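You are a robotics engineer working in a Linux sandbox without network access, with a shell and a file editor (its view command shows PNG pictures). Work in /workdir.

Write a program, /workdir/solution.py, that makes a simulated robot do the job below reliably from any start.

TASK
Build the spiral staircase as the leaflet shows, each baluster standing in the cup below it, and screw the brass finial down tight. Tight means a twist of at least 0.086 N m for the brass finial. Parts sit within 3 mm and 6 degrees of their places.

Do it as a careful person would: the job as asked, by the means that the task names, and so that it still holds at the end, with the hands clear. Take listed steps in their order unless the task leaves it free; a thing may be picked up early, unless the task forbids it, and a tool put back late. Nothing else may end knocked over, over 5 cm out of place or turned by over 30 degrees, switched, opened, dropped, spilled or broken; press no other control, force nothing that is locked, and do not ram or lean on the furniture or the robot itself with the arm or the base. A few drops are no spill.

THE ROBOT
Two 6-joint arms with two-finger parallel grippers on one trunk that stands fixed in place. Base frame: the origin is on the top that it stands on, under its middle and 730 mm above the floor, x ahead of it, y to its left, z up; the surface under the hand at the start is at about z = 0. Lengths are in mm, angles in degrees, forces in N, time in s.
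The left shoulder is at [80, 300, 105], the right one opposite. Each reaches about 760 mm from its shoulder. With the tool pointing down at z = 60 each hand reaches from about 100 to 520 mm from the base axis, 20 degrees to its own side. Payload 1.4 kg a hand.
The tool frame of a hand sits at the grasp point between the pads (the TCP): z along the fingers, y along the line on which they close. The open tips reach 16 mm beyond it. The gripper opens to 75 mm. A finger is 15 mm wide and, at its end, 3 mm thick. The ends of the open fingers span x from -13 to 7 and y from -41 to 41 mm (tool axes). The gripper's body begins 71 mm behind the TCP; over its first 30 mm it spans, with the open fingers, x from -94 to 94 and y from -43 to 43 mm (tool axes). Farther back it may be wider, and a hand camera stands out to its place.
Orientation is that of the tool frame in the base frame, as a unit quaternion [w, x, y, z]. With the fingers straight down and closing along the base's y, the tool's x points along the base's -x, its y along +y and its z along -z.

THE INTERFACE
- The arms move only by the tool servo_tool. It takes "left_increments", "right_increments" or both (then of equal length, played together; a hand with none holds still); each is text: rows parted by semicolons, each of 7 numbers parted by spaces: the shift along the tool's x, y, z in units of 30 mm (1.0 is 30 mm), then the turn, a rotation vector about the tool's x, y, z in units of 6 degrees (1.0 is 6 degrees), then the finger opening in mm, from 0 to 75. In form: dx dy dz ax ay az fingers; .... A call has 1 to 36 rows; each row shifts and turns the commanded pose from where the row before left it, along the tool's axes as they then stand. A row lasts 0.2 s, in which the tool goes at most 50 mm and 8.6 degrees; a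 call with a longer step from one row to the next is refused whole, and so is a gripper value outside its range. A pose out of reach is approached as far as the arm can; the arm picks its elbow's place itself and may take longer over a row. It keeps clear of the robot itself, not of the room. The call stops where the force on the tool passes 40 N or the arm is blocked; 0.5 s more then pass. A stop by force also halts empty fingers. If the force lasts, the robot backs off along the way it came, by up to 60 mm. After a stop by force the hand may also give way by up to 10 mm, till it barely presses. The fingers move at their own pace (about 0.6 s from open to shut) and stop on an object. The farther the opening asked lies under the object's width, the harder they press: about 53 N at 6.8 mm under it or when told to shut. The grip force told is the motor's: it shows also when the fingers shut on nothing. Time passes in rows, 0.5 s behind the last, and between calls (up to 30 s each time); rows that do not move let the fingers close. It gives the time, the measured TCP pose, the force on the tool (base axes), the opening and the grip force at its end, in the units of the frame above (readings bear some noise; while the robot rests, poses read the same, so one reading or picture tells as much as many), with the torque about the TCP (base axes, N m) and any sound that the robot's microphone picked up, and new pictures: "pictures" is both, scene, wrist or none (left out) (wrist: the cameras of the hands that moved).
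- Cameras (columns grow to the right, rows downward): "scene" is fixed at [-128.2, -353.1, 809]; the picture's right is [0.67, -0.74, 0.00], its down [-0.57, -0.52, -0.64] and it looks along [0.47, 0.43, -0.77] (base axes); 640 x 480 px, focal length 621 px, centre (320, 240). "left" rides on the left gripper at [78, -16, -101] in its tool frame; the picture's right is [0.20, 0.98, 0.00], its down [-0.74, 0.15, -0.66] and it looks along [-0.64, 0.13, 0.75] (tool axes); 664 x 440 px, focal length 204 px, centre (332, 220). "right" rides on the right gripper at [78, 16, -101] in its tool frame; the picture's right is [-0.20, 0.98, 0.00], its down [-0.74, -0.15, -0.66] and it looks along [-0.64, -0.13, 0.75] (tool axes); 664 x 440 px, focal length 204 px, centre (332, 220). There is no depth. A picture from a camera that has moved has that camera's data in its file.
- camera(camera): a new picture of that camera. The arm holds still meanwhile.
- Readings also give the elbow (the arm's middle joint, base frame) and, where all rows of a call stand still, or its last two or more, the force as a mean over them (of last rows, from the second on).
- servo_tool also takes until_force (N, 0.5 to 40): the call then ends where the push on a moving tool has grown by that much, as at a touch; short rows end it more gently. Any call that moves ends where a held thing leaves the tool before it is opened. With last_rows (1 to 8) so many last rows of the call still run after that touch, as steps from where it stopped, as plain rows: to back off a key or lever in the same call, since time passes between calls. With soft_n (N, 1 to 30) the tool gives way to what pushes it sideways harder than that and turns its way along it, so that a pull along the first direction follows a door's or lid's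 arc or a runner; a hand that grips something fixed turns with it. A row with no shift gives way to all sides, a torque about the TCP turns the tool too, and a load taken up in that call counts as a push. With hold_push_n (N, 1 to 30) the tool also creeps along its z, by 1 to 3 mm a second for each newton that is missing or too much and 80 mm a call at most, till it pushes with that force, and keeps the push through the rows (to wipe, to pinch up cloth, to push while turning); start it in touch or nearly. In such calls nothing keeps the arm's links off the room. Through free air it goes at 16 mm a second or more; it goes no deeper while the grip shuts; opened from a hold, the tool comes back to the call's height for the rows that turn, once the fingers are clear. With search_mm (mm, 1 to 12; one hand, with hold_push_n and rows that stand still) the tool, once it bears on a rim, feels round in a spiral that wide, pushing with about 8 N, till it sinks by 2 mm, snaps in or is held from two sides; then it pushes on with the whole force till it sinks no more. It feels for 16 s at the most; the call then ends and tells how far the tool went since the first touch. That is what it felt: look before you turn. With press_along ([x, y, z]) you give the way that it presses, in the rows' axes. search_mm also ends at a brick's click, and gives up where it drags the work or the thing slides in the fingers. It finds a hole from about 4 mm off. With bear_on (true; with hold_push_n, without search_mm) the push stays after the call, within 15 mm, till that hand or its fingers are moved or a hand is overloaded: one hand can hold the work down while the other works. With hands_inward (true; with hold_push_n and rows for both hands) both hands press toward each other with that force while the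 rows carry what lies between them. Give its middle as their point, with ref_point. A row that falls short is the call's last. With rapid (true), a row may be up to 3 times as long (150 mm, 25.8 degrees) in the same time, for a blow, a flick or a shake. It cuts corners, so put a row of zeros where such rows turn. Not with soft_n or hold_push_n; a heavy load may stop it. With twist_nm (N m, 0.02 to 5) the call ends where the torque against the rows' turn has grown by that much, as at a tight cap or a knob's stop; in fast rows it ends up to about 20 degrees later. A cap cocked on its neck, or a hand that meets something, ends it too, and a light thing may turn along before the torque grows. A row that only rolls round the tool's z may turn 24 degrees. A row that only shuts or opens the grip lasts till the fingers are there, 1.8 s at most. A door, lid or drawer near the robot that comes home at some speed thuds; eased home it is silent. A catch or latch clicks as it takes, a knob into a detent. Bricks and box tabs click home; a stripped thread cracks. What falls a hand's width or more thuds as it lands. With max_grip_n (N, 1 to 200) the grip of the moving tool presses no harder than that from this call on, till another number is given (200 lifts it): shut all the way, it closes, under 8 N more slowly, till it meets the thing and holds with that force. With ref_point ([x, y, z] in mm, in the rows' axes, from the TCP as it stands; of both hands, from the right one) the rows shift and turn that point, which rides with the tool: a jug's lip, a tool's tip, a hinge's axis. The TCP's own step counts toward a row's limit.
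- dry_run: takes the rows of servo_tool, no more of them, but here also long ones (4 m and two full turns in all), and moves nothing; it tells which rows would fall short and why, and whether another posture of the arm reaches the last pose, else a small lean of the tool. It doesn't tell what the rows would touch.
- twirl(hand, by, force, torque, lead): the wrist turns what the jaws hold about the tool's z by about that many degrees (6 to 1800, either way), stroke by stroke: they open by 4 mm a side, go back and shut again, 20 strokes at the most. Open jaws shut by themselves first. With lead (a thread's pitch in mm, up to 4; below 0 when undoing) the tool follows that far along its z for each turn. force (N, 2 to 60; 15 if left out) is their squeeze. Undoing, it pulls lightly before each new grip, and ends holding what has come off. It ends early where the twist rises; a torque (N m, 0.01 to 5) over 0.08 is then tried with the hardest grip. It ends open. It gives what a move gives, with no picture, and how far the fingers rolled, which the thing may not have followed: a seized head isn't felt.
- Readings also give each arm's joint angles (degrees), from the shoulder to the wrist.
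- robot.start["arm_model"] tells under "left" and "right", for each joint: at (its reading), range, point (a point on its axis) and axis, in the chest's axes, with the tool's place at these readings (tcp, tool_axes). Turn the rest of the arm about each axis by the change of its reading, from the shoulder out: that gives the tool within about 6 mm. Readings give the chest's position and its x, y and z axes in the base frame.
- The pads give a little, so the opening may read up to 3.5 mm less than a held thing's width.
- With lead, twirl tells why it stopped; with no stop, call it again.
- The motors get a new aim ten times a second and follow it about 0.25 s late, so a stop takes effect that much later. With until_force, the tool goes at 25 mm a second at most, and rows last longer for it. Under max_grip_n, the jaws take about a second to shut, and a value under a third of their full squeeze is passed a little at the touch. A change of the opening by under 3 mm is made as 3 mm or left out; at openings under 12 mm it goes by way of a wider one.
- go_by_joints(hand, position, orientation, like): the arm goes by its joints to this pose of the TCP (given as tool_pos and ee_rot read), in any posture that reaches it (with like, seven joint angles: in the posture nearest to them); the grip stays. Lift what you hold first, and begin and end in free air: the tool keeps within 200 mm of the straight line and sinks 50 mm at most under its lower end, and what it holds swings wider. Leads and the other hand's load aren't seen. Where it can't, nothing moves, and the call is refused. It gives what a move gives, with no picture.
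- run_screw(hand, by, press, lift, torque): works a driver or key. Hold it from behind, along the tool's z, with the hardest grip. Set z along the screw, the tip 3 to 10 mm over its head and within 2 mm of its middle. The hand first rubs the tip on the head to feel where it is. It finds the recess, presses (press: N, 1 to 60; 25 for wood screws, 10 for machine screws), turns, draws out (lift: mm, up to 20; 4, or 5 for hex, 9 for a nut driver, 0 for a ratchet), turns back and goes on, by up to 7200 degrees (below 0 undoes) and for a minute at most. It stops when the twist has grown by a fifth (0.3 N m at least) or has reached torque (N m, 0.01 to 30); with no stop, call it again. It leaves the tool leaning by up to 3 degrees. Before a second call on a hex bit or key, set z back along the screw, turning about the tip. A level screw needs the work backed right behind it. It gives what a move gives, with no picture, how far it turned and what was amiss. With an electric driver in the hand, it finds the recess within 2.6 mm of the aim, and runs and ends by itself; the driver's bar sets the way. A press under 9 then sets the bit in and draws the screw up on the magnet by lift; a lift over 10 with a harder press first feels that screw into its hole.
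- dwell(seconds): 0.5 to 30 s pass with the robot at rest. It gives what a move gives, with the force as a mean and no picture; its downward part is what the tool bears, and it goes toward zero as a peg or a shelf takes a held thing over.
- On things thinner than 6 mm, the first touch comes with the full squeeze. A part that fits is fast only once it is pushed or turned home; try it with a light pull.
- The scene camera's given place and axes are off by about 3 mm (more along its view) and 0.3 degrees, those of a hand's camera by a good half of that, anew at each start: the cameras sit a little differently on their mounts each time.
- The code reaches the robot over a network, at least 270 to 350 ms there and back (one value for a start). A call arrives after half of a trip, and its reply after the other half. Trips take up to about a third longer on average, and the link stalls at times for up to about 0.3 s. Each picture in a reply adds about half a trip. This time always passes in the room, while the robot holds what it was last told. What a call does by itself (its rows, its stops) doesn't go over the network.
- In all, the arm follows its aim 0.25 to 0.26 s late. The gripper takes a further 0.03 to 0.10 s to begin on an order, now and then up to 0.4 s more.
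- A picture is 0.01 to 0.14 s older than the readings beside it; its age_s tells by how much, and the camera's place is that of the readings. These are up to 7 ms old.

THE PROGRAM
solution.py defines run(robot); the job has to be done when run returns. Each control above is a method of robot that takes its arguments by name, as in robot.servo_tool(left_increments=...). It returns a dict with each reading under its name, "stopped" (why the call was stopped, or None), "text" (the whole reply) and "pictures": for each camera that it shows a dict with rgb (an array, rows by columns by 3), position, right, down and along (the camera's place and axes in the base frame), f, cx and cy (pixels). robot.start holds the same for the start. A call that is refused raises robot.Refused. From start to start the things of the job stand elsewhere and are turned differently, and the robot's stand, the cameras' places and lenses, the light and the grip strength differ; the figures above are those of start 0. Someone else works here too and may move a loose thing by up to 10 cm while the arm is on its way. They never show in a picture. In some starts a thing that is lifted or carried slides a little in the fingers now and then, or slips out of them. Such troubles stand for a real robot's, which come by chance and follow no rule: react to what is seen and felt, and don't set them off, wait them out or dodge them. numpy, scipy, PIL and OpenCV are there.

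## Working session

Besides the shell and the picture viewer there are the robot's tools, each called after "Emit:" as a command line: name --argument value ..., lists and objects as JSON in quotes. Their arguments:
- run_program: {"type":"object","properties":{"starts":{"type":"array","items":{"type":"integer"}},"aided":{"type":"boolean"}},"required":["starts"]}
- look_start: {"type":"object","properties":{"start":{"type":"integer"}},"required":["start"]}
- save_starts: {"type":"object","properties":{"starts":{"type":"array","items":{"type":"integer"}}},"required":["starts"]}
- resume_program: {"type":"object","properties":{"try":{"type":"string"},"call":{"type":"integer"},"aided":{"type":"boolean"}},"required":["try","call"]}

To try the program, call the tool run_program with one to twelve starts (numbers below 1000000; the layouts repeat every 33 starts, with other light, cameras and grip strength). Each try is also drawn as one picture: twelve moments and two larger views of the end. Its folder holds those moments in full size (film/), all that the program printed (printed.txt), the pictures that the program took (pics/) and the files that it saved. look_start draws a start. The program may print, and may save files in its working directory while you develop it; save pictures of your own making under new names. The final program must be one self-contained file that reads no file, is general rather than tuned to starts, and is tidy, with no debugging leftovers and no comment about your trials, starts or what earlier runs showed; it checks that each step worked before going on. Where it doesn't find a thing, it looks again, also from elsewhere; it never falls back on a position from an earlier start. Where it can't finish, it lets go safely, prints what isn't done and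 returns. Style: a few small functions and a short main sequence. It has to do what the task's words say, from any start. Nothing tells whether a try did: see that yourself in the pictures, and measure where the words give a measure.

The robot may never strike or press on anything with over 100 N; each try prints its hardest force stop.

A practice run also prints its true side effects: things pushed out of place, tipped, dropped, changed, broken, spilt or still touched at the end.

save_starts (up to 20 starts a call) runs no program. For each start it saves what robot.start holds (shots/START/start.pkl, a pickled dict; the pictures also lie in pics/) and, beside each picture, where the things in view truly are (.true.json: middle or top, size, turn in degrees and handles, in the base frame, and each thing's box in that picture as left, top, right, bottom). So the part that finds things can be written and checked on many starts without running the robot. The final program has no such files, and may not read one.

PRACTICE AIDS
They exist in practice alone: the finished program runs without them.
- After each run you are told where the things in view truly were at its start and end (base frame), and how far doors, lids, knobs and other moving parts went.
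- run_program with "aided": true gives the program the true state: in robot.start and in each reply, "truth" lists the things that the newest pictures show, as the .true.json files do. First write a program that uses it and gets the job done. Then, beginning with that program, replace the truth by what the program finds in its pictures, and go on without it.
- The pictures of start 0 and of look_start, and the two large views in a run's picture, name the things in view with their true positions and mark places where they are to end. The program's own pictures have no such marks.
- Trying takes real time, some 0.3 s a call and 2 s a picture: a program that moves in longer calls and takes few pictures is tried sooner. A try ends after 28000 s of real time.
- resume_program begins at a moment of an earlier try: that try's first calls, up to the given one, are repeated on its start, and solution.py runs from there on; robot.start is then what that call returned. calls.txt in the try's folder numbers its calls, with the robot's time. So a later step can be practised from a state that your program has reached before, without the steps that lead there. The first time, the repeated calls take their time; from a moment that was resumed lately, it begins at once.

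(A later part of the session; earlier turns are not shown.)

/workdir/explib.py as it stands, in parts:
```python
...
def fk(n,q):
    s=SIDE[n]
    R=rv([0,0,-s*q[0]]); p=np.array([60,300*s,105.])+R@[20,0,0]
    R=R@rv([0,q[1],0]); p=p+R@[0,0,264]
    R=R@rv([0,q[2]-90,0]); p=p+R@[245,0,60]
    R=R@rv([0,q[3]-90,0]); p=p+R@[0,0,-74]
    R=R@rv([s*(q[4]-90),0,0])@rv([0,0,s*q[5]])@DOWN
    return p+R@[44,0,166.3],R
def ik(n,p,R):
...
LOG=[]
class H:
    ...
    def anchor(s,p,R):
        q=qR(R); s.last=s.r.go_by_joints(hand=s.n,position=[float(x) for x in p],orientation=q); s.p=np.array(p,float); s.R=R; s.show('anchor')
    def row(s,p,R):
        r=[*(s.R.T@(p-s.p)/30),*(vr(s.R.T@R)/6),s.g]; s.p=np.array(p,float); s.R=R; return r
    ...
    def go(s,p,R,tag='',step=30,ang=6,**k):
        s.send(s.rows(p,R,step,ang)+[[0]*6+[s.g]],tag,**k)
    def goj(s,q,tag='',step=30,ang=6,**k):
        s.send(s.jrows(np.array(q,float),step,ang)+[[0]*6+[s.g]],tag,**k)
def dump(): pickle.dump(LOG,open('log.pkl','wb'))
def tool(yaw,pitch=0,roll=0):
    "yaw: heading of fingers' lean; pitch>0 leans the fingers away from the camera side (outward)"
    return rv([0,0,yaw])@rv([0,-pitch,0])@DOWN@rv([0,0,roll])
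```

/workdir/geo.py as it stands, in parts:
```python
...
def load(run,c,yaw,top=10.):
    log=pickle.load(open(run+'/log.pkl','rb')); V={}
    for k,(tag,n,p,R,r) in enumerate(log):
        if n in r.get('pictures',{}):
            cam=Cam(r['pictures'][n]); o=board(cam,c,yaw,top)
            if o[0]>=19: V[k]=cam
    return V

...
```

View /workdir/tmp/a.png

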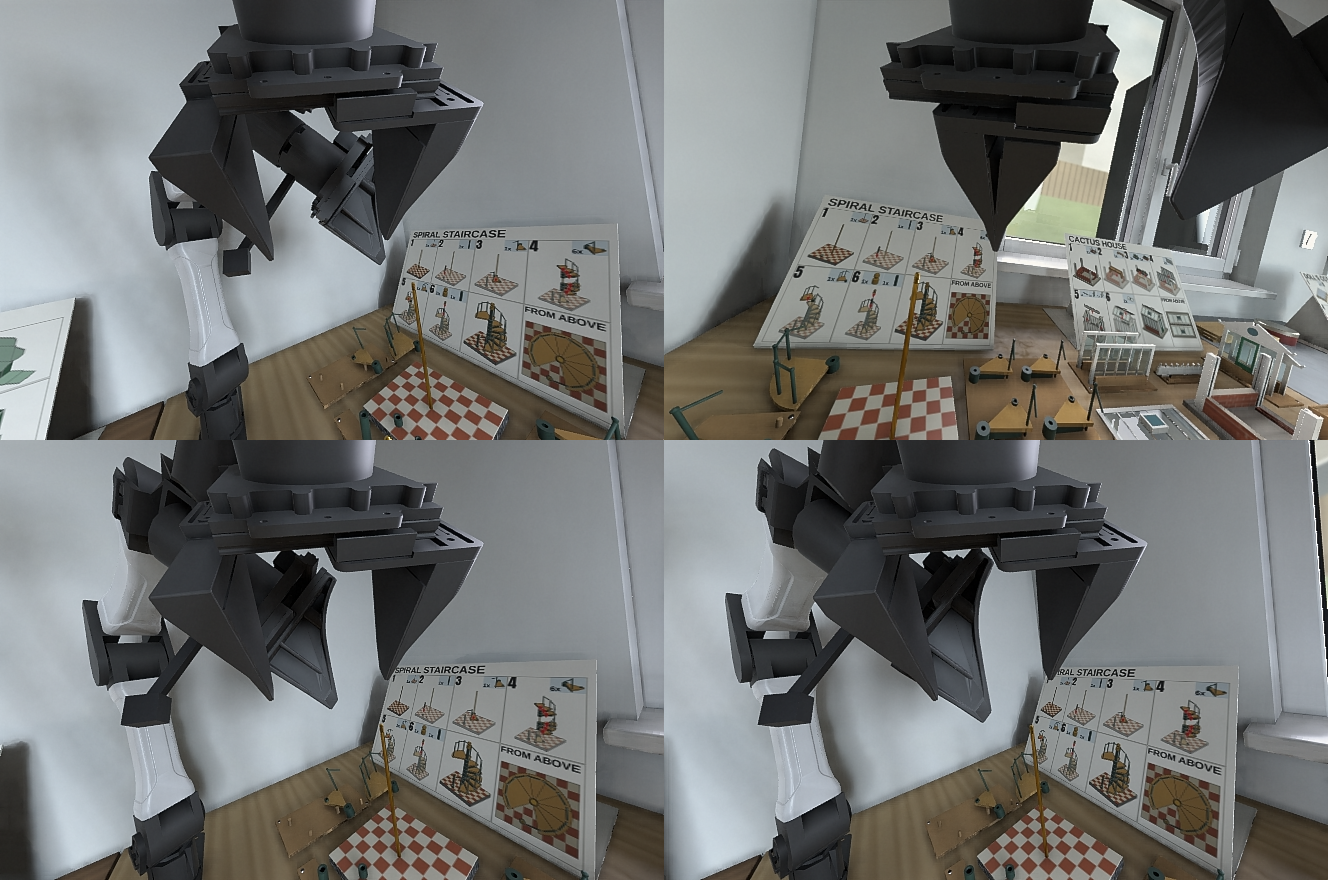

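```bash
cd /workdir; ls; cat explib.py
```

```text
exp1.py
exp2.py
exp3.py
exp4.py
exp5.py
explib.py
geo.py
pics
runs
shots
solution.py
start0
tmp
vis0.py
import numpy as np, pickle, time
from scipy.spatial.transform import Rotation as Rot
from PIL import Image
np.set_printoptions(precision=2,suppress=True,linewidth=170)
def Rq(q): return Rot.from_quat([q[1],q[2],q[3],q[0]]).as_matrix()
def qR(R):
    q=Rot.from_matrix(R).as_quat(); return [float(q[3]),float(q[0]),float(q[1]),float(q[2])]
def rv(v): return Rot.from_rotvec(np.radians(v)).as_matrix()
def vr(R): return np.degrees(Rot.from_matrix(R).as_rotvec())
DOWN=np.diag([-1.,1,-1])
SIDE={'left':1,'right':-1}
LO=np.array([-148,-88,2,-88,2,-118.]); HI=np.array([173,118,175,88,178,118.])
def fk(n,q):
    s=SIDE[n]
    R=rv([0,0,-s*q[0]]); p=np.array([60,300*s,105.])+R@[20,0,0]
    R=R@rv([0,q[1],0]); p=p+R@[0,0,264]
    R=R@rv([0,q[2]-90,0]); p=p+R@[245,0,60]
    R=R@rv([0,q[3]-90,0]); p=p+R@[0,0,-74]
    R=R@rv([s*(q[4]-90),0,0])@rv([0,0,s*q[5]])@DOWN
    return p+R@[44,0,166.3],R
def ik(n,p,R):
    s=SIDE[n]; w=np.array(p)-R@[44,0,166.3]-[60,300*s,105.]
    az=np.arctan2(w[1],w[0]); M=rv([0,0,-np.degrees(az)])@R@DOWN
    pitch=np.arctan2(M[0,2],M[2,2]); side=np.arcsin(-M[1,2]); roll=np.arctan2(M[1,0],M[1,1])
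    x=np.hypot(w[0],w[1])-20+74*np.sin(pitch); z=w[2]+74*np.cos(pitch)
    l=np.hypot(245,60); c=(x*x+z*z-264**2-l*l)/(2*264*l)
    if abs(c)>1: return np.full(6,999.)
    e=np.arccos(c); q2=np.arctan2(x,z)-np.arctan2(l*np.sin(e),264+l*c)
    q3=np.degrees(e+np.arctan2(60,245)); q2=np.degrees(q2)
    return np.array([-s*np.degrees(az),q2,q3,np.degrees(pitch)+180-q2-q3,90+s*np.degrees(side),s*np.degrees(roll)])
def ok(q,m=0): return bool(np.all(q>=LO+m) and np.all(q<=HI-m))
LOG=[]
class H:
    def __init__(s,robot,name):
        s.r=robot; s.n=name; s.last=robot.start; s.p,s.R=s.meas(); s.g=75
    def meas(s): return np.array(s.last[s.n+'_tool_pos']),Rq(s.last[s.n+'_ee_rot'])
    def q(s): return np.delete(s.last[s.n+'_joint angles'],2)
    def anchor(s,p,R):
        q=qR(R); s.last=s.r.go_by_joints(hand=s.n,position=[float(x) for x in p],orientation=q); s.p=np.array(p,float); s.R=R; s.show('anchor')
    def row(s,p,R):
        r=[*(s.R.T@(p-s.p)/30),*(vr(s.R.T@R)/6),s.g]; s.p=np.array(p,float); s.R=R; return r
    def rows(s,p,R,step=30,ang=6):
        w=vr(s.R.T@R); d=np.array(p)-s.p; p0,R0=s.p,s.R
        n=int(max(1,np.ceil(np.linalg.norm(d)/step),np.ceil(np.linalg.norm(w)/ang)))
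        out=[]
        for i in range(1,n+1):
            pp,RR=p0+d*i/n,R0@rv(w*i/n)
            assert ok(ik(s.n,pp,RR)),(pp,ik(s.n,pp,RR))
            out.append(s.row(pp,RR))
        return out
    def jrows(s,q,step=30,ang=6):
        q0=ik(s.n,s.p,s.R); assert ok(q),q
        n=1
        while True:
            P=[fk(s.n,q0+(q-q0)*i/n) for i in range(n+1)]
            if all(np.linalg.norm(a[0]-b[0])<=step and np.linalg.norm(vr(a[1].T@b[1]))<=ang for a,b in zip(P,P[1:])): break
            n+=1
        return [s.row(*a) for a in P[1:]]
    def send(s,rows,tag='',**k):
        for i in range(0,len(rows),36):
            kk=dict(k)
            if i+36<len(rows): kk.pop('pictures',None)
            s.last=s.r.servo_tool(**{s.n+'_increments':';'.join(' '.join('%.6f'%x for x in r) for r in rows[i:i+36])},**kk)
        s.show(tag)
    def show(s,tag):
        p,R=s.meas()
        print(tag,s.n[0],'t',s.last['time_s'],'cmd',s.p.round(1),'err',(p-s.p).round(1),'dq',(s.q()-ik(s.n,s.p,s.R)).round(1),'F',s.last[s.n+'_contact_force'],'o',s.last[s.n+'_opening'],s.last['stopped'] or '',[k for k in s.last if 'reach' in k] or '')
        LOG.append((tag,s.n,s.p.copy(),s.R.copy(),s.last))
    def go(s,p,R,tag='',step=30,ang=6,**k):
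        s.send(s.rows(p,R,step,ang)+[[0]*6+[s.g]],tag,**k)
    def goj(s,q,tag='',step=30,ang=6,**k):
        s.send(s.jrows(np.array(q,float),step,ang)+[[0]*6+[s.g]],tag,**k)
def dump(): pickle.dump(LOG,open('log.pkl','wb'))
def tool(yaw,pitch=0,roll=0):
    "yaw: heading of fingers' lean; pitch>0 leans the fingers away from the camera side (outward)"
    return rv([0,0,yaw])@rv([0,-pitch,0])@DOWN@rv([0,0,roll])
```

```bash
cd /workdir; cat vis0.py; cat geo.py; ls tmp runs
```

```text
import numpy as np, cv2, pickle
from explib import *
from scipy.ndimage import map_coordinates
from scipy.optimize import least_squares
class Cam:
    def __init__(s,P):
        s.rgb=P['rgb']; s.p=np.array(P['position'],float); s.f=P['f']; s.c=np.array([P['cx'],P['cy']])-0.5
        u,_,vt=np.linalg.svd(np.array([P['right'],P['down'],P['along']]).T); s.R=u@vt
    def proj(s,X):
        Y=(X-s.p)@s.R; return Y[...,:2]/np.maximum(Y[...,2:],1)*s.f+s.c
    def ray(s,uv):
        d=s.R@np.r_[(np.array(uv)-s.c)/s.f,1]; return d/np.linalg.norm(d)
def samp(im,uv,order=1):
    return map_coordinates(im,[uv[...,1],uv[...,0]],order=order,cval=0)
def red(rgb):
    x=rgb.astype(np.float32); return np.clip((x[...,0]-2*x[...,1]+x[...,2])/(x.sum(2)+20),-0.02,0.2)
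def board(cam,c,yaw,top=10.):
    I,J=np.mgrid[0:8,0:8]; Rb=rv([0,0,yaw])
    X=np.c_[(I.ravel()-3.5)*19.5,(J.ravel()-3.5)*19.5,np.full(64,top)]@Rb.T+[c[0],c[1],0]
    sg=(((I+J)%2)*2-1).ravel()
    m=red(cam.rgb); g=np.arange(-3.6,3.7,0.6)
    W=np.stack(np.meshgrid(g,g,g),-1).reshape(-1,3); Rs=Rot.from_rotvec(np.radians(W)).as_matrix()
    Y=np.einsum('nij,ki->nkj',Rs,(X-cam.p)@cam.R); uv=Y[...,:2]/np.maximum(Y[...,2:],1)*cam.f+cam.c
    sc=samp(cv2.GaussianBlur(m,(0,0),1.5),uv)@sg
    k=np.argmax(sc*PAR); cam.R=cam.R@Rs[k]
    I,J=np.mgrid[1:8,1:8]; C=np.c_[(I.ravel()-4)*19.5,(J.ravel()-4)*19.5,np.full(49,top)]@Rb.T+[c[0],c[1],0]
    cs=(((I+J)%2)*2-1).ravel()*PAR
    gr=cam.rgb[...,1].astype(np.float32)
    for it in range(3):
        uv=cam.proj(C); q=np.array([[1,1,0],[-1,-1,0],[1,-1,0],[-1,1,0]])*6.@Rb.T
        v=samp(m,cam.proj(C[:,None]+q)); good=np.where(cs>0,v[:,:2].min(1)-v[:,2:].max(1),v[:,2:].min(1)-v[:,:2].max(1))>0.05
        good&=(uv>5).all(1)&(uv<np.array(gr.shape[::-1])-6).all(1)
        if good.sum()<6: return 0,0
        z=cv2.cornerSubPix(gr,uv[good].astype(np.float32).reshape(-1,1,2).copy(),(3,3),(-1,-1),(3,30,0.01)).reshape(-1,2)
        p0,R0=cam.p.copy(),cam.R.copy()
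        def res(x):
            cam.p=p0+x[:3]; cam.R=rv(x[3:])@R0; return (cam.proj(C[good])-z).ravel()
        r=least_squares(res,np.zeros(6),loss='cauchy',f_scale=0.3); e=res(r.x)
    cam.C=C[good]; cam.z=z
    return good.sum(),np.median(np.abs(e))
PAR=1
import sys; sys.path.insert(0,'.')
from vis0 import *
import vis0
def unit(v): return v/np.linalg.norm(v,axis=-1,keepdims=True)
def pol(r,a,z): return np.array([r*np.cos(np.radians(a)),r*np.sin(np.radians(a)),z])
def edges(prims,eye):
    "returns points, tangents"
    P=[];T=[]
    for pr in prims:
        if pr[0]=='rod':
            _,a,b,r=pr[:4]; a=np.array(a,float); b=np.array(b,float); t=unit(b-a); v=eye-a; v=v-t*(v@t); d=np.linalg.norm(v); v/=d; n=np.cross(t,v)
            for s in (1,-1):
                for u in np.linspace(.1,.9,pr[4] if len(pr)>4 else 8): P.append(a+(b-a)*u+r*(s*n*np.sqrt(1-(r/d)**2)+v*r/d)); T.append(t)
        elif pr[0] in('ring','front','back'):
            _,c,r=pr[:3]; c=np.array(c,float); a0=np.arctan2(eye[1]-c[1],eye[0]-c[0])
            A={'ring':np.linspace(0,2*np.pi,13)[:-1],'front':np.linspace(-1.1,1.1,6),'back':np.pi+np.linspace(-1.3,1.3,6)}[pr[0]]+a0
            for a in A: P.append(c+r*np.array([np.cos(a),np.sin(a),0])); T.append([-np.sin(a),np.cos(a),0])
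        elif pr[0]=='line':
            a,b=np.array(pr[1],float),np.array(pr[2],float)
            for u in np.linspace(.1,.9,6): P.append(a+(b-a)*u); T.append(unit(b-a))
        elif pr[0]=='ball':
            c=np.array(pr[1],float); v=unit(eye-c); n=unit(np.cross(v,[.01,0,1])); m=np.cross(v,n); d=np.linalg.norm(eye-c); r=pr[2]
            for a in np.linspace(0,2*np.pi,11)[:-1]: P.append(c+r*((n*np.cos(a)+m*np.sin(a))*np.sqrt(1-(r/d)**2)+v*r/d)); T.append(-n*np.sin(a)+m*np.cos(a))
    return np.array(P),np.array(T)
def search(cam,X,T,k):
    uv=cam.proj(X); t=unit(cam.proj(X+T*.1)-uv); n=np.c_[-t[:,1],t[:,0]]
    s=np.arange(-k-.5,k+.51,.25); Q=uv[:,None]+n[:,None]*s[None,:,None]
    if not hasattr(cam,'lin'): cam.lin=[(cam.rgb[...,c].astype(np.float32)/255)**1.3 for c in range(3)]
    v=np.stack([map_coordinates(cam.lin[c],[Q[...,1],Q[...,0]],order=1,mode='nearest') for c in range(3)],-1)
    g=np.linalg.norm(v[:,4:]-v[:,:-4],axis=2); sc=s[2:-2]
    i=np.argmax(g*np.exp(-.5*(sc/k)**2),1); w=np.where(np.abs(sc-sc[i][:,None])<.8,g**2,0); off=(w*sc).sum(1)/(w.sum(1)+1e-12)
    good=(g.max(1)>.25*v.mean((1,2)))&(uv>2).all(1)&(uv<np.array(cam.rgb.shape[1::-1])-3).all(1)&(((X-cam.p)@cam.R[:,2])>10)
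    return uv+n*off[:,None],n,good
def fit(model,P,free,views,ks=(4,3,2,1.5,1.5),prior=3.):
    "model(P,i)->prims,(R,t); views: list of cams"
    x0=np.array([P[k] for k in free],float)
    def pts(P,i):
        prims,(R,t)=model(P,i); X,T=edges(prims,R.T@(views[i].p-t)); return X@R.T+t,T@R.T
    for k in ks:
        M=[search(views[i],*pts(P,i),k) for i in range(len(views))]
        def res(x):
            Q=dict(P,**dict(zip(free,x)))
            return np.concatenate([(((views[i].proj(pts(Q,i)[0])-z)*n).sum(1))[g] for i,(z,n,g) in enumerate(M)]+[(x-x0)/prior*.3])
        r=least_squares(res,[P[k] for k in free],loss='cauchy',f_scale=.2*k,max_nfev=15); P=dict(P,**dict(zip(free,r.x)))
    print('med',np.median(np.abs(r.fun)).round(3),len(r.fun),{k:round(float(P[k]),2) for k in free})
    return P
def show(model,P,views,name='tmp/a.png',S=400,cols=4,idx=None):
    tiles=[]
    for i in (idx or range(len(views))):
        c=views[i]
        prims,(R,t)=model(P,i); X,T=edges(prims,R.T@(c.p-t)); uv=c.proj(X@R.T+t)
        lo,hi=np.clip(uv.min(0),0,None),np.minimum(uv.max(0),c.rgb.shape[1::-1]); w=max((hi-lo).max(),10)*1.2+6; o=(lo+hi)/2-w/2; z=S/w
        im=cv2.warpAffine(c.rgb,np.array([[z,0,-o[0]*z],[0,z,-o[1]*z]]),(S,S),flags=cv2.INTER_CUBIC)/255.
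        im=np.ascontiguousarray((np.clip(im/max(np.percentile(im,99),.1),0,1)**.7*255).astype('uint8'))
        for u in (uv-o)*z: cv2.circle(im,(int(round(u[0])),int(round(u[1]))),1,(255,0,0),-1)
        im=np.ascontiguousarray(im[::-1,::-1]); cv2.putText(im,str(i),(4,16),0,.6,(0,0,255),2); tiles.append(im)
    while len(tiles)%cols: tiles.append(tiles[0]*0)
    Image.fromarray(np.vstack([np.hstack(tiles[i:i+cols]) for i in range(0,len(tiles),cols)])).save(name)
def load(run,c,yaw,top=10.):
    log=pickle.load(open(run+'/log.pkl','rb')); V={}
    for k,(tag,n,p,R,r) in enumerate(log):
        if n in r.get('pictures',{}):
            cam=Cam(r['pictures'][n]); o=board(cam,c,yaw,top)
            if o[0]>=19: V[k]=cam
    return V

def refit_cams(model,P,views,k=2):
    for i,c in enumerate(views):
        prims,(R,t)=model(P,i); X,T=edges(prims,R.T@(c.p-t)); X=X@R.T+t; z,n,g=search(c,X,T@R.T,k); p0,R0=c.p.copy(),c.R.copy()
        def res(x):
            c.p=p0+x[:3]; c.R=rv(x[3:])@R0
            return np.r_[((c.proj(X)-z)*n).sum(1)[g],2*(c.proj(c.C)-c.z).ravel()]
        r=least_squares(res,np.zeros(6),loss='cauchy',f_scale=.2*k); res(r.x)
runs:
003_start1
004_start7
005_start11
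006_start1
007_start22
008_start22
009_start22

tmp:
a.png
b.png
c.png
crop.py
dry.py
fk1.py
g1.py
g2.py
g3.py
m0.png
m12.png
m18.png
m24.png
m30.png
m6.png
mont.py
t.py
```

View /workdir/start0/pics/000_scene.png

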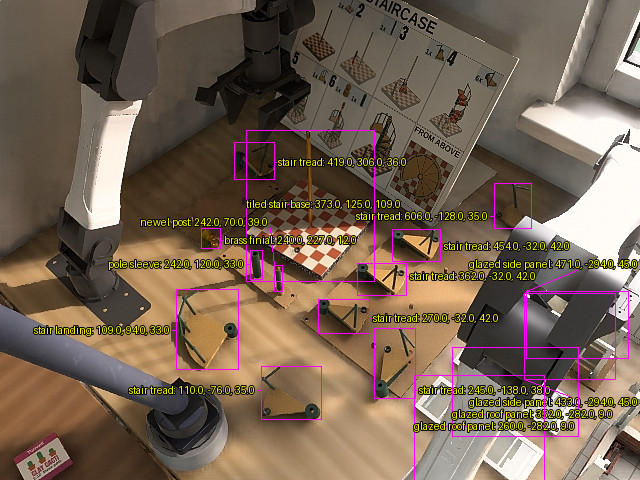

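```bash
cd /workdir; cat exp5.py; cut -c1-200 runs/009_start22/printed.txt | head -130
```

```text
D=np.array([.4,.75,1.05,1.1,.8,.8])
def jpath(L,Q,tag,**k):
    L.send([L.row(*fk(L.n,q)) for q in Q],tag,**k)
def run(robot):
    L=H(robot,'left'); P=dict(pictures='wrist'); rng=np.random.default_rng(0)
    L.anchor([380,300,140],tool(0,10))
    L.go([300,260,260],tool(-10,50),'a')
    q0=ik('left',[330,160,270],tool(-20,55)); L.goj(q0,'a')
    modes={'d1':[1.6,-1.45,1.3,-1.15,1,-.85,.7,-.5,0],'d2':[2.2,-2,1.8,-1.6,1.4,-1.25,1.1,-.95,.8,-.6,0],'d3':[1.5,1.5,-1.3,-1.3,1.1,1.1,-.95,-.95,.8,.8,-.6,-.6,0]}
    for m,seq in modes.items():
        for i in range(9):
            q=q0+rng.uniform(-.5,.5,6)
            jpath(L,[q+a*D*[1,1,-1,1,1,1] for a in seq],m,**P); print('   res',m,L.q()-q)
    for i in range(9):
        q=q0+rng.uniform(-.5,.5,6); s=np.array([1,-1,1,-1,1,1]); c=ik('left',L.p,L.R)
        Q=[q-s*(D+1.)]*2+[q+s*(D-a) for a in np.linspace(1.2,0,10)]
        jpath(L,Q,'ramp',**P); print('   res ramp',L.q()-q)
    dump()
anchor l t 1.1 cmd [380. 300. 140.] err [-2.7 -4.   4.4] dq [ 0.3  0.2 -1.3  1.9 -0.6  0.7] F [3.3, -1.5, 3.1] o 75.1  
a l t 3.5 cmd [300. 260. 260.] err [-2.4  1.5  2.6] dq [-0.7  0.1 -0.9  1.1 -0.8 -0.4] F [-0.2, 2.4, 3.1] o 75.1  
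a l t 5.3 cmd [330. 160. 270.] err [-4.   2.8 -9.7] dq [-0.3 -0.2  1.1  1.  -0.8 -0.7] F [-0.8, 2.9, -3.5] o 75.1  
d1 l t 7.9 cmd [331.1 159.2 275.9] err [-0.5  0.9 -3.4] dq [-0.2  0.3 -0.1  0.6 -0.2 -0.1] F [0.7, -0.3, 2.2] o 75.1  
   res d1 [-0.16  0.33 -0.05  0.64 -0.21 -0.14]
d1 l t 10.7 cmd [329.6 161.1 267.4] err [ 1.1 -0.5  2.6] dq [-0.1 -0.  -0.3 -0.2 -0.   0.3] F [-0.5, 1.1, -0.3] o 75.1  
   res d1 [-0.13 -0.03 -0.25 -0.18 -0.02  0.27]
d1 l t 13.4 cmd [329.  159.6 271.7] err [-0.3  0.7 -0.6] dq [-0.1  0.1 -0.   0.3 -0.1 -0.1] F [1.4, 1.2, 1.6] o 75.1  
   res d1 [-0.08  0.06 -0.04  0.28 -0.06 -0.07]
d1 l t 16.2 cmd [331.9 160.5 274.8] err [-1.2 -0.5 -3.7] dq [0.3 0.2 0.3 0.3 0.1 0.1] F [-0.1, -1.0, 1.2] o 75.1  
   res d1 [0.28 0.17 0.26 0.33 0.13 0.12]
d1 l t 19.0 cmd [327.8 161.1 265.8] err [ 1.2 -0.4  1.2] dq [-0.   0.1 -0.1 -0.2  0.1  0.1] F [-0.3, -1.3, 0.3] o 75.1  
   res d1 [-0.04  0.11 -0.11 -0.23  0.11  0.12]
d1 l t 21.7 cmd [329.2 159.6 272.4] err [-0.6  0.3 -3.1] dq [0.1 0.1 0.3 0.2 0.2 0.3] F [-0.5, 1.1, -1.3] o 75.1  
   res d1 [0.09 0.11 0.25 0.23 0.17 0.26]
d1 l t 24.5 cmd [331.  159.9 265.5] err [-1.2  0.3 -0.3] dq [ 0.2  0.  -0.1  0.4  0.2  0.1] F [-0.6, 0.7, -2.5] o 75.1  
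   res d1 [ 0.19  0.01 -0.15  0.4   0.23  0.15]
d1 l t 27.3 cmd [328.1 159.6 270.3] err [ 0.9 -0.2 -3.6] dq [-0.   0.4  0.3 -0.   0.2  0. ] F [1.1, -0.3, -0.4] o 75.1  
   res d1 [-0.02  0.36  0.3  -0.03  0.17  0.05]
d1 l t 30.1 cmd [332.8 162.6 267.2] err [-1.7 -0.9 -1.6] dq [ 0.2  0.2 -0.1  0.6 -0.2  0.3] F [-1.3, -1.8, -0.2] o 75.1  
   res d1 [ 0.19  0.16 -0.1   0.62 -0.18  0.31]
d2 l t 33.2 cmd [328.6 161.4 271.1] err [ 0.2  0.7 -1. ] dq [-0.1  0.1  0.   0.1  0.3  0. ] F [-0.3, 0.5, -1.6] o 75.1  
   res d2 [-0.06  0.15  0.04  0.06  0.27  0.02]
d2 l t 36.4 cmd [329.4 160.1 274.1] err [-0.4  0.2 -1.4] dq [-0.   0.2 -0.1  0.4  0.  -0. ] F [0.4, -0.4, 1.5] o 75.1  
   res d2 [-0.03  0.2  -0.1   0.38  0.   -0.  ]
d2 l t 39.6 cmd [333.  160.1 269.9] err [-0.9  0.3 -0.7] dq [ 0.1  0.2 -0.3  0.6  0.1  0. ] F [0.2, -1.3, 2.5] o 75.1  
   res d2 [ 0.08  0.15 -0.28  0.55  0.07  0.04]
d2 l t 42.7 cmd [331.5 159.4 268. ] err [ 0.3  0.3 -0.1] dq [ 0.1  0.1 -0.1  0.1  0.4  0.1] F [0.7, 0.3, -0.3] o 75.1  
   res d2 [ 0.14  0.14 -0.11  0.13  0.38  0.08]
d2 l t 45.9 cmd [328.5 158.  268.4] err [-0.1  0.8  0.1] dq [-0.1 -0.1 -0.1  0.2  0.2  0.1] F [-0.7, 0.7, -0.1] o 75.1  
   res d2 [-0.07 -0.06 -0.07  0.16  0.17  0.08]
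d2 l t 49.1 cmd [328.9 159.7 266. ] err [ 0.2 -0.6  0.3] dq [ 0.3  0.2 -0.1  0.   0.3  0. ] F [-0.5, -1.0, -0.6] o 75.1  
   res d2 [ 0.26  0.16 -0.12  0.02  0.28  0.04]
d2 l t 52.2 cmd [330.2 158.5 270.1] err [-1.  0. -1.] dq [ 0.   0.  -0.   0.4  0.   0. ] F [0.5, -0.5, 1.0] o 75.1  
   res d2 [ 0.05  0.03 -0.03  0.39  0.02  0.01]
d2 l t 55.4 cmd [330.8 161.9 264. ] err [-0.5 -1.1  0.3] dq [ 0.4  0.2 -0.4  0.4  0.3  0.2] F [-0.5, -0.3, 0.1] o 75.1  
   res d2 [ 0.43  0.22 -0.4   0.43  0.32  0.24]
d2 l t 58.6 cmd [330.3 157.4 269.4] err [-0.9  0.1 -0.9] dq [ 0.1  0.2 -0.2  0.5  0.2  0. ] F [0.3, -0.3, 2.3] o 75.1  
   res d2 [ 0.07  0.17 -0.18  0.52  0.16  0.04]
d3 l t 62.2 cmd [333.2 162.1 269.5] err [-1.3 -0.9 -1.2] dq [ 0.4  0.1 -0.   0.3  0.4  0.2] F [-0.7, 0.2, 0.2] o 75.1  
   res d3 [ 0.44  0.06 -0.03  0.33  0.38  0.15]
d3 l t 65.7 cmd [330.6 159.6 268.3] err [-1.1 -0.9 -2.1] dq [0.4 0.1 0.2 0.1 0.3 0.2] F [0.0, 0.5, -0.5] o 75.1  
   res d3 [0.42 0.08 0.16 0.09 0.26 0.2 ]
d3 l t 69.3 cmd [329.3 160.8 266.9] err [-0.7 -1.4 -1.2] dq [0.3 0.2 0.  0.1 0.1 0.2] F [-0.5, -0.7, -0.3] o 75.1  
   res d3 [0.33 0.17 0.02 0.09 0.14 0.23]
d3 l t 72.9 cmd [329.4 158.2 274.6] err [-0.8 -0.7 -1.2] dq [0.4 0.1 0.1 0.2 0.4 0.2] F [1.5, 1.6, -0.3] o 75.1  
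   res d3 [0.39 0.07 0.06 0.17 0.41 0.22]
d3 l t 76.5 cmd [330.2 158.9 271.5] err [ 0.  -1.5 -2.6] dq [ 0.5  0.2  0.2 -0.1  0.5  0.1] F [0.5, -1.7, 1.5] o 75.1  
   res d3 [ 0.47  0.24  0.2  -0.06  0.48  0.14]
d3 l t 80.0 cmd [328.8 159.4 270.1] err [-0.2 -0.6 -0.1] dq [ 0.4  0.2 -0.2  0.2  0.6  0.2] F [-0.8, 0.0, -0.3] o 75.1  
   res d3 [ 0.42  0.23 -0.16  0.16  0.55  0.23]
d3 l t 83.6 cmd [330.7 159.6 270.2] err [-1.2 -1.5 -1.7] dq [ 0.6 -0.   0.2  0.   0.5  0.1] F [-0.4, 0.4, 0.1] o 75.1  
   res d3 [ 0.57 -0.01  0.25  0.03  0.48  0.14]
d3 l t 87.2 cmd [330.6 161.7 273.1] err [-0.9 -1.6 -1.8] dq [ 0.6  0.   0.3 -0.1  0.4  0.2] F [0.1, 0.4, -1.7] o 75.1  
   res d3 [ 0.57  0.03  0.31 -0.1   0.43  0.17]
d3 l t 90.7 cmd [328.6 157.8 270.6] err [-0.8 -1.6 -2. ] dq [0.6 0.2 0.1 0.1 0.6 0.3] F [0.9, -0.1, 0.9] o 75.1  
   res d3 [0.63 0.17 0.12 0.1  0.62 0.34]
ramp l t 94.1 cmd [330.7 158.1 266. ] err [-0.7 -0.2 -0.4] dq [-0.2  0.8 -1.1  1.4 -0.6 -0.5] F [2.4, 0.3, 4.5] o 75.1  
   res ramp [ 0.19  0.02 -0.09  0.35  0.23  0.31]
ramp l t 97.5 cmd [327.5 158.3 269.3] err [-1.  -0.4 -0.5] dq [ 0.1  0.5 -0.7  1.1 -0.1 -0.2] F [2.5, -0.1, 3.8] o 75.1  
   res ramp [ 0.49 -0.21  0.34 -0.04  0.68  0.59]
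ramp l t 101.0 cmd [328.6 159.2 265.8] err [-0.7 -0.7 -1.9] dq [ 0.4  0.5 -0.4  0.8  0.3 -0.2] F [2.3, 0.8, 2.2] o 75.1  
   res ramp [ 0.8  -0.22  0.62 -0.3   1.07  0.62]
ramp l t 104.3 cmd [328.5 159.2 273.1] err [-1.1 -0.3 -0.6] dq [ 0.1  0.5 -0.7  1.  -0.1 -0.3] F [2.2, -0.1, 4.3] o 75.1  
   res ramp [ 0.51 -0.25  0.35 -0.11  0.68  0.5 ]
ramp l t 107.8 cmd [330.3 158.9 267. ] err [-1.4 -0.  -1.3] dq [ 0.2  0.2 -0.3  0.8  0.  -0.2] F [2.3, 0.4, 3.4] o 75.1  
   res ramp [ 0.58 -0.51  0.73 -0.32  0.81  0.64]
ramp l t 111.3 cmd [327.3 159.2 268.1] err [-1.1 -1.3 -2. ] dq [ 0.4  0.7 -0.5  1.  -0.  -0.2] F [3.4, -0.1, 4.3] o 75.1  
   res ramp [ 0.75 -0.09  0.51 -0.12  0.79  0.6 ]
ramp l t 114.6 cmd [330.  157.4 271.6] err [-1.6 -1.  -1.4] dq [ 0.5  0.5 -0.5  1.   0.3  0.1] F [3.2, -1.0, 3.4] o 75.1  
   res ramp [ 0.9  -0.29  0.57 -0.13  1.13  0.88]
ramp l t 118.0 cmd [330.3 158.6 267.3] err [-2.2 -0.5 -1. ] dq [ 0.3  0.  -0.2  0.7 -0.1 -0.2] F [2.7, -1.1, 3.2] o 75.1  
   res ramp [ 0.7  -0.71  0.83 -0.42  0.7   0.63]
ramp l t 121.4 cmd [329.6 160.5 272.7] err [-2.1 -0.9 -0.7] dq [ 0.4  0.2 -0.2  0.7  0.  -0.2] F [3.5, 0.2, 4.2] o 75.1  
   res ramp [ 0.8  -0.59  0.83 -0.37  0.81  0.58]
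```

```bash
cd /workdir; cat tmp/mont.py tmp/crop.py tmp/dry.py; ls runs/007_start22/pics | tail -12; python3 -c "
import json
for t in json.load(open('shots/0/pics/000_scene.true.json'))[:30] if isinstance(json.load(open('shots/0/pics/000_scene.true.json')),list) else [json.load(open('shots/0/pics/000_scene.true.json'))]: print(t)
" | cut -c1-400
```

```text
import sys
from PIL import Image
d=sys.argv[1]; ns=sys.argv[2:]
ims=[Image.open(f'{d}/{n}.png') for n in ns]
c=2 if len(ims)<=4 else 3
W=Image.new('RGB',(664*min(c,len(ims)),max(i.size[1] for i in ims)*((len(ims)+c-1)//c)))
for i,im in enumerate(ims): W.paste(im,((i%c)*664,(i//c)*max(i.size[1] for i in ims)))
W.save('tmp/a.png')
import sys
from PIL import Image, ImageDraw
import numpy as np
# usage: crop.py file:x0,y0,size ...   (gamma-brightened, rotated 180 if wrist)
specs=sys.argv[1:]; S=480; c=min(3,len(specs)) if len(specs)!=4 else 2
W=Image.new('RGB',(S*c,S*((len(specs)+c-1)//c)))
for i,s in enumerate(specs):
    f,b=s.split(':'); x,y,w=map(int,b.split(','))
    im=Image.open(f).convert('RGB').crop((x,y,x+w,y+w)).resize((S,S),Image.BICUBIC)
    a=np.array(im)/255.; a=np.clip(a/np.percentile(a,99.5),0,1)**0.7; im=Image.fromarray((a*255).astype('uint8'))
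    if 'scene' not in f and 'film' not in f: im=im.rotate(180)
    W.paste(im,((i%c)*S,(i//c)*S))
W.save('tmp/a.png')
# offline reach check of an exploration script
import sys,pickle; sys.path.insert(0,'.')
src=open('solution.py').read(); G={}; exec(src,G)
class R:
    start=pickle.load(open('shots/%s/start.pkl'%sys.argv[1],'rb'))
    def __getattr__(s,k): return lambda **kw: s.start
G['H'].show=lambda s,t:None; G['dump']=lambda:None
G['run'](R()); print('ok')
077_left.json
077_left.png
081_right.json
081_right.png
082_right.json
082_right.png
083_left.json
083_left.png
085_right.json
085_right.png
086_right.json
086_right.png
{'time_s': 0.0, 'things': [{'name': 'tiled stair base', 'centre': [373.0, 125.0, 109.0], 'size': [156.0, 156.0, 218.0], 'yaw': -83.0, 'tilt': 0, 'foot_top_z': [0.0, 218.0], 'box': [246, 130, 374, 281]}, {'name': 'stair tread', 'centre': [270.0, -32.0, 42.0], 'size': [77.0, 65.0, 73.0], 'yaw': -90.0, 'tilt': 0, 'foot_top_z': [5.0, 78.0], 'box': [318, 299, 369, 333]}, {'name': 'stair tread', 'centre
```

```bash
cd /workdir; cat > exp6.py <<'E'
def jpath(L,Q,tag,**k):
    rows=[L.row(*fk(L.n,q)) for q in Q]
    L.last=L.r.servo_tool(**{L.n+'_increments':';'.join(' '.join('%.6f'%x for x in r) for r in rows)},**k)
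    LOG.append((tag,L.n,L.p.copy(),L.R.copy(),{k:v for k,v in L.last.items() if k!='pictures'}))
def run(robot):
    L=H(robot,'left')
    L.anchor([380,300,140],tool(0,10))
    L.go([300,260,260],tool(-10,40),'a')
    q0=ik('left',[300,200,280],tool(-20,40)); L.goj(q0,'a')
    s=np.array([.6,1,-1,1,1,1]); a=0
    t0=time.time()
    for step,n in ((.1,25),(-.1,40),(.1,40),(-.25,18),(.25,18)):
        for i in range(n):
            a+=step; jpath(L,[q0+a*s],'ramp')
    print('real',time.time()-t0)
    for k in range(6):
        for i in range(3): jpath(L,[q0+a*s],'hold')
        a-=.5; jpath(L,[q0+a*s],'hold')
    dump()
E
cat explib.py exp6.py > solution.py
```

```text
(no output)
```

Emit:
run_program --starts '[22]' --aided true

```text
start 22: the program ran to its end; ended at 172 s after 168 calls; force stops 0; side effects: none; picture: runs/010_start22/film.png
truly, at the start (base frame, mm): tiled stair base middle [360.0, 107.0, 109.0], turned -84.0 degrees; stair tread middle [127.0, 111.0, 35.0], turned -5.0 degrees; stair tread middle [170.0, -100.0, 35.0], turned 15.0 degrees; stair tread middle [362.0, -32.0, 42.0], turned -90.0 degrees; stair tread middle [362.0, -129.0, 42.0], turned -90.0 degrees; stair tread middle [454.0, -32.0, 42.0], turned -90.0 degrees; stair tread middle [454.0, -129.0, 42.0], turned -90.0 degrees; stair tread middle [345.0, 261.0, 40.0], turned 79.0 degrees; stair landing middle [453.0, 258.0, 33.0], turned 86.0 degrees; pole sleeve middle [242.0, 120.0, 33.0], turned -90.0 degrees; newel post middle [242.0, 70.0, 39.0], turned -90.0 degrees; brass finial middle [167.0, 10.0, 9.0], turned 92.0 degrees; glazed side panel middle [433.0, -294.0, 45.0], turned -90.0 degrees; glazed side panel middle [471.0, -294.0, 45.0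], turned -90.0 degrees; glazed roof panel middle [352.0, -282.0, 9.0], turned -90.0 degrees; glazed roof panel middle [260.0, -282.0, 9.0], turned -90.0 degrees
truly, at the end (base frame, mm): tiled stair base middle [360.0, 107.0, 109.0], turned -84.0 degrees; stair tread middle [127.0, 111.0, 35.0], turned -5.0 degrees; stair tread middle [170.0, -100.0, 35.0], turned 15.0 degrees; stair tread middle [362.0, -32.0, 42.0], turned -90.0 degrees; stair tread middle [362.0, -129.0, 42.0], turned -90.0 degrees; stair tread middle [454.0, -32.0, 42.0], turned -90.0 degrees; stair tread middle [454.0, -129.0, 42.0], turned -90.0 degrees; stair tread middle [345.0, 261.0, 40.0], turned 79.0 degrees; stair landing middle [453.0, 258.0, 33.0], turned 86.0 degrees; pole sleeve middle [242.0, 120.0, 33.0], turned -90.0 degrees; newel post middle [242.0, 70.0, 39.0], turned -90.0 degrees; brass finial middle [167.0, 10.0, 9.0], turned 92.0 degrees; glazed side panel middle [433.0, -294.0, 45.0], turned -90.0 degrees; glazed side panel middle [471.0, -294.0, 45.0], turned -90.0 degrees; glazed roof panel middle [352.0, -282.0, 9.0], turned -90.0 degrees; glazed roof panel middle [260.0, -282.0, 9.0], turned -90.0 degrees
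anchor l t 1.1 cmd [380. 300. 140.] err [-2.7 -4.   4.4] dq [ 0.3  0.2 -1.3  1.9 -0.6  0.7] F [3.3, -1.5, 3.1] o 75.1  
a l t 3.3 cmd [300. 260. 260.] err [-1.3  0.7  0.8] dq [-0.4  0.1 -0.3  0.5 -0.5 -0.3] F [0.4, 2.0, 2.4] o 75.1  
a l t 4.9 cmd [300. 200. 280.] err [ 1.3 -0.7 -2.8] dq [-0.3 -0.5  1.3 -1.2 -0.8 -0.6] F [-1.2, 2.8, -4.9] o 75.1  
real 66.31888008117676
```

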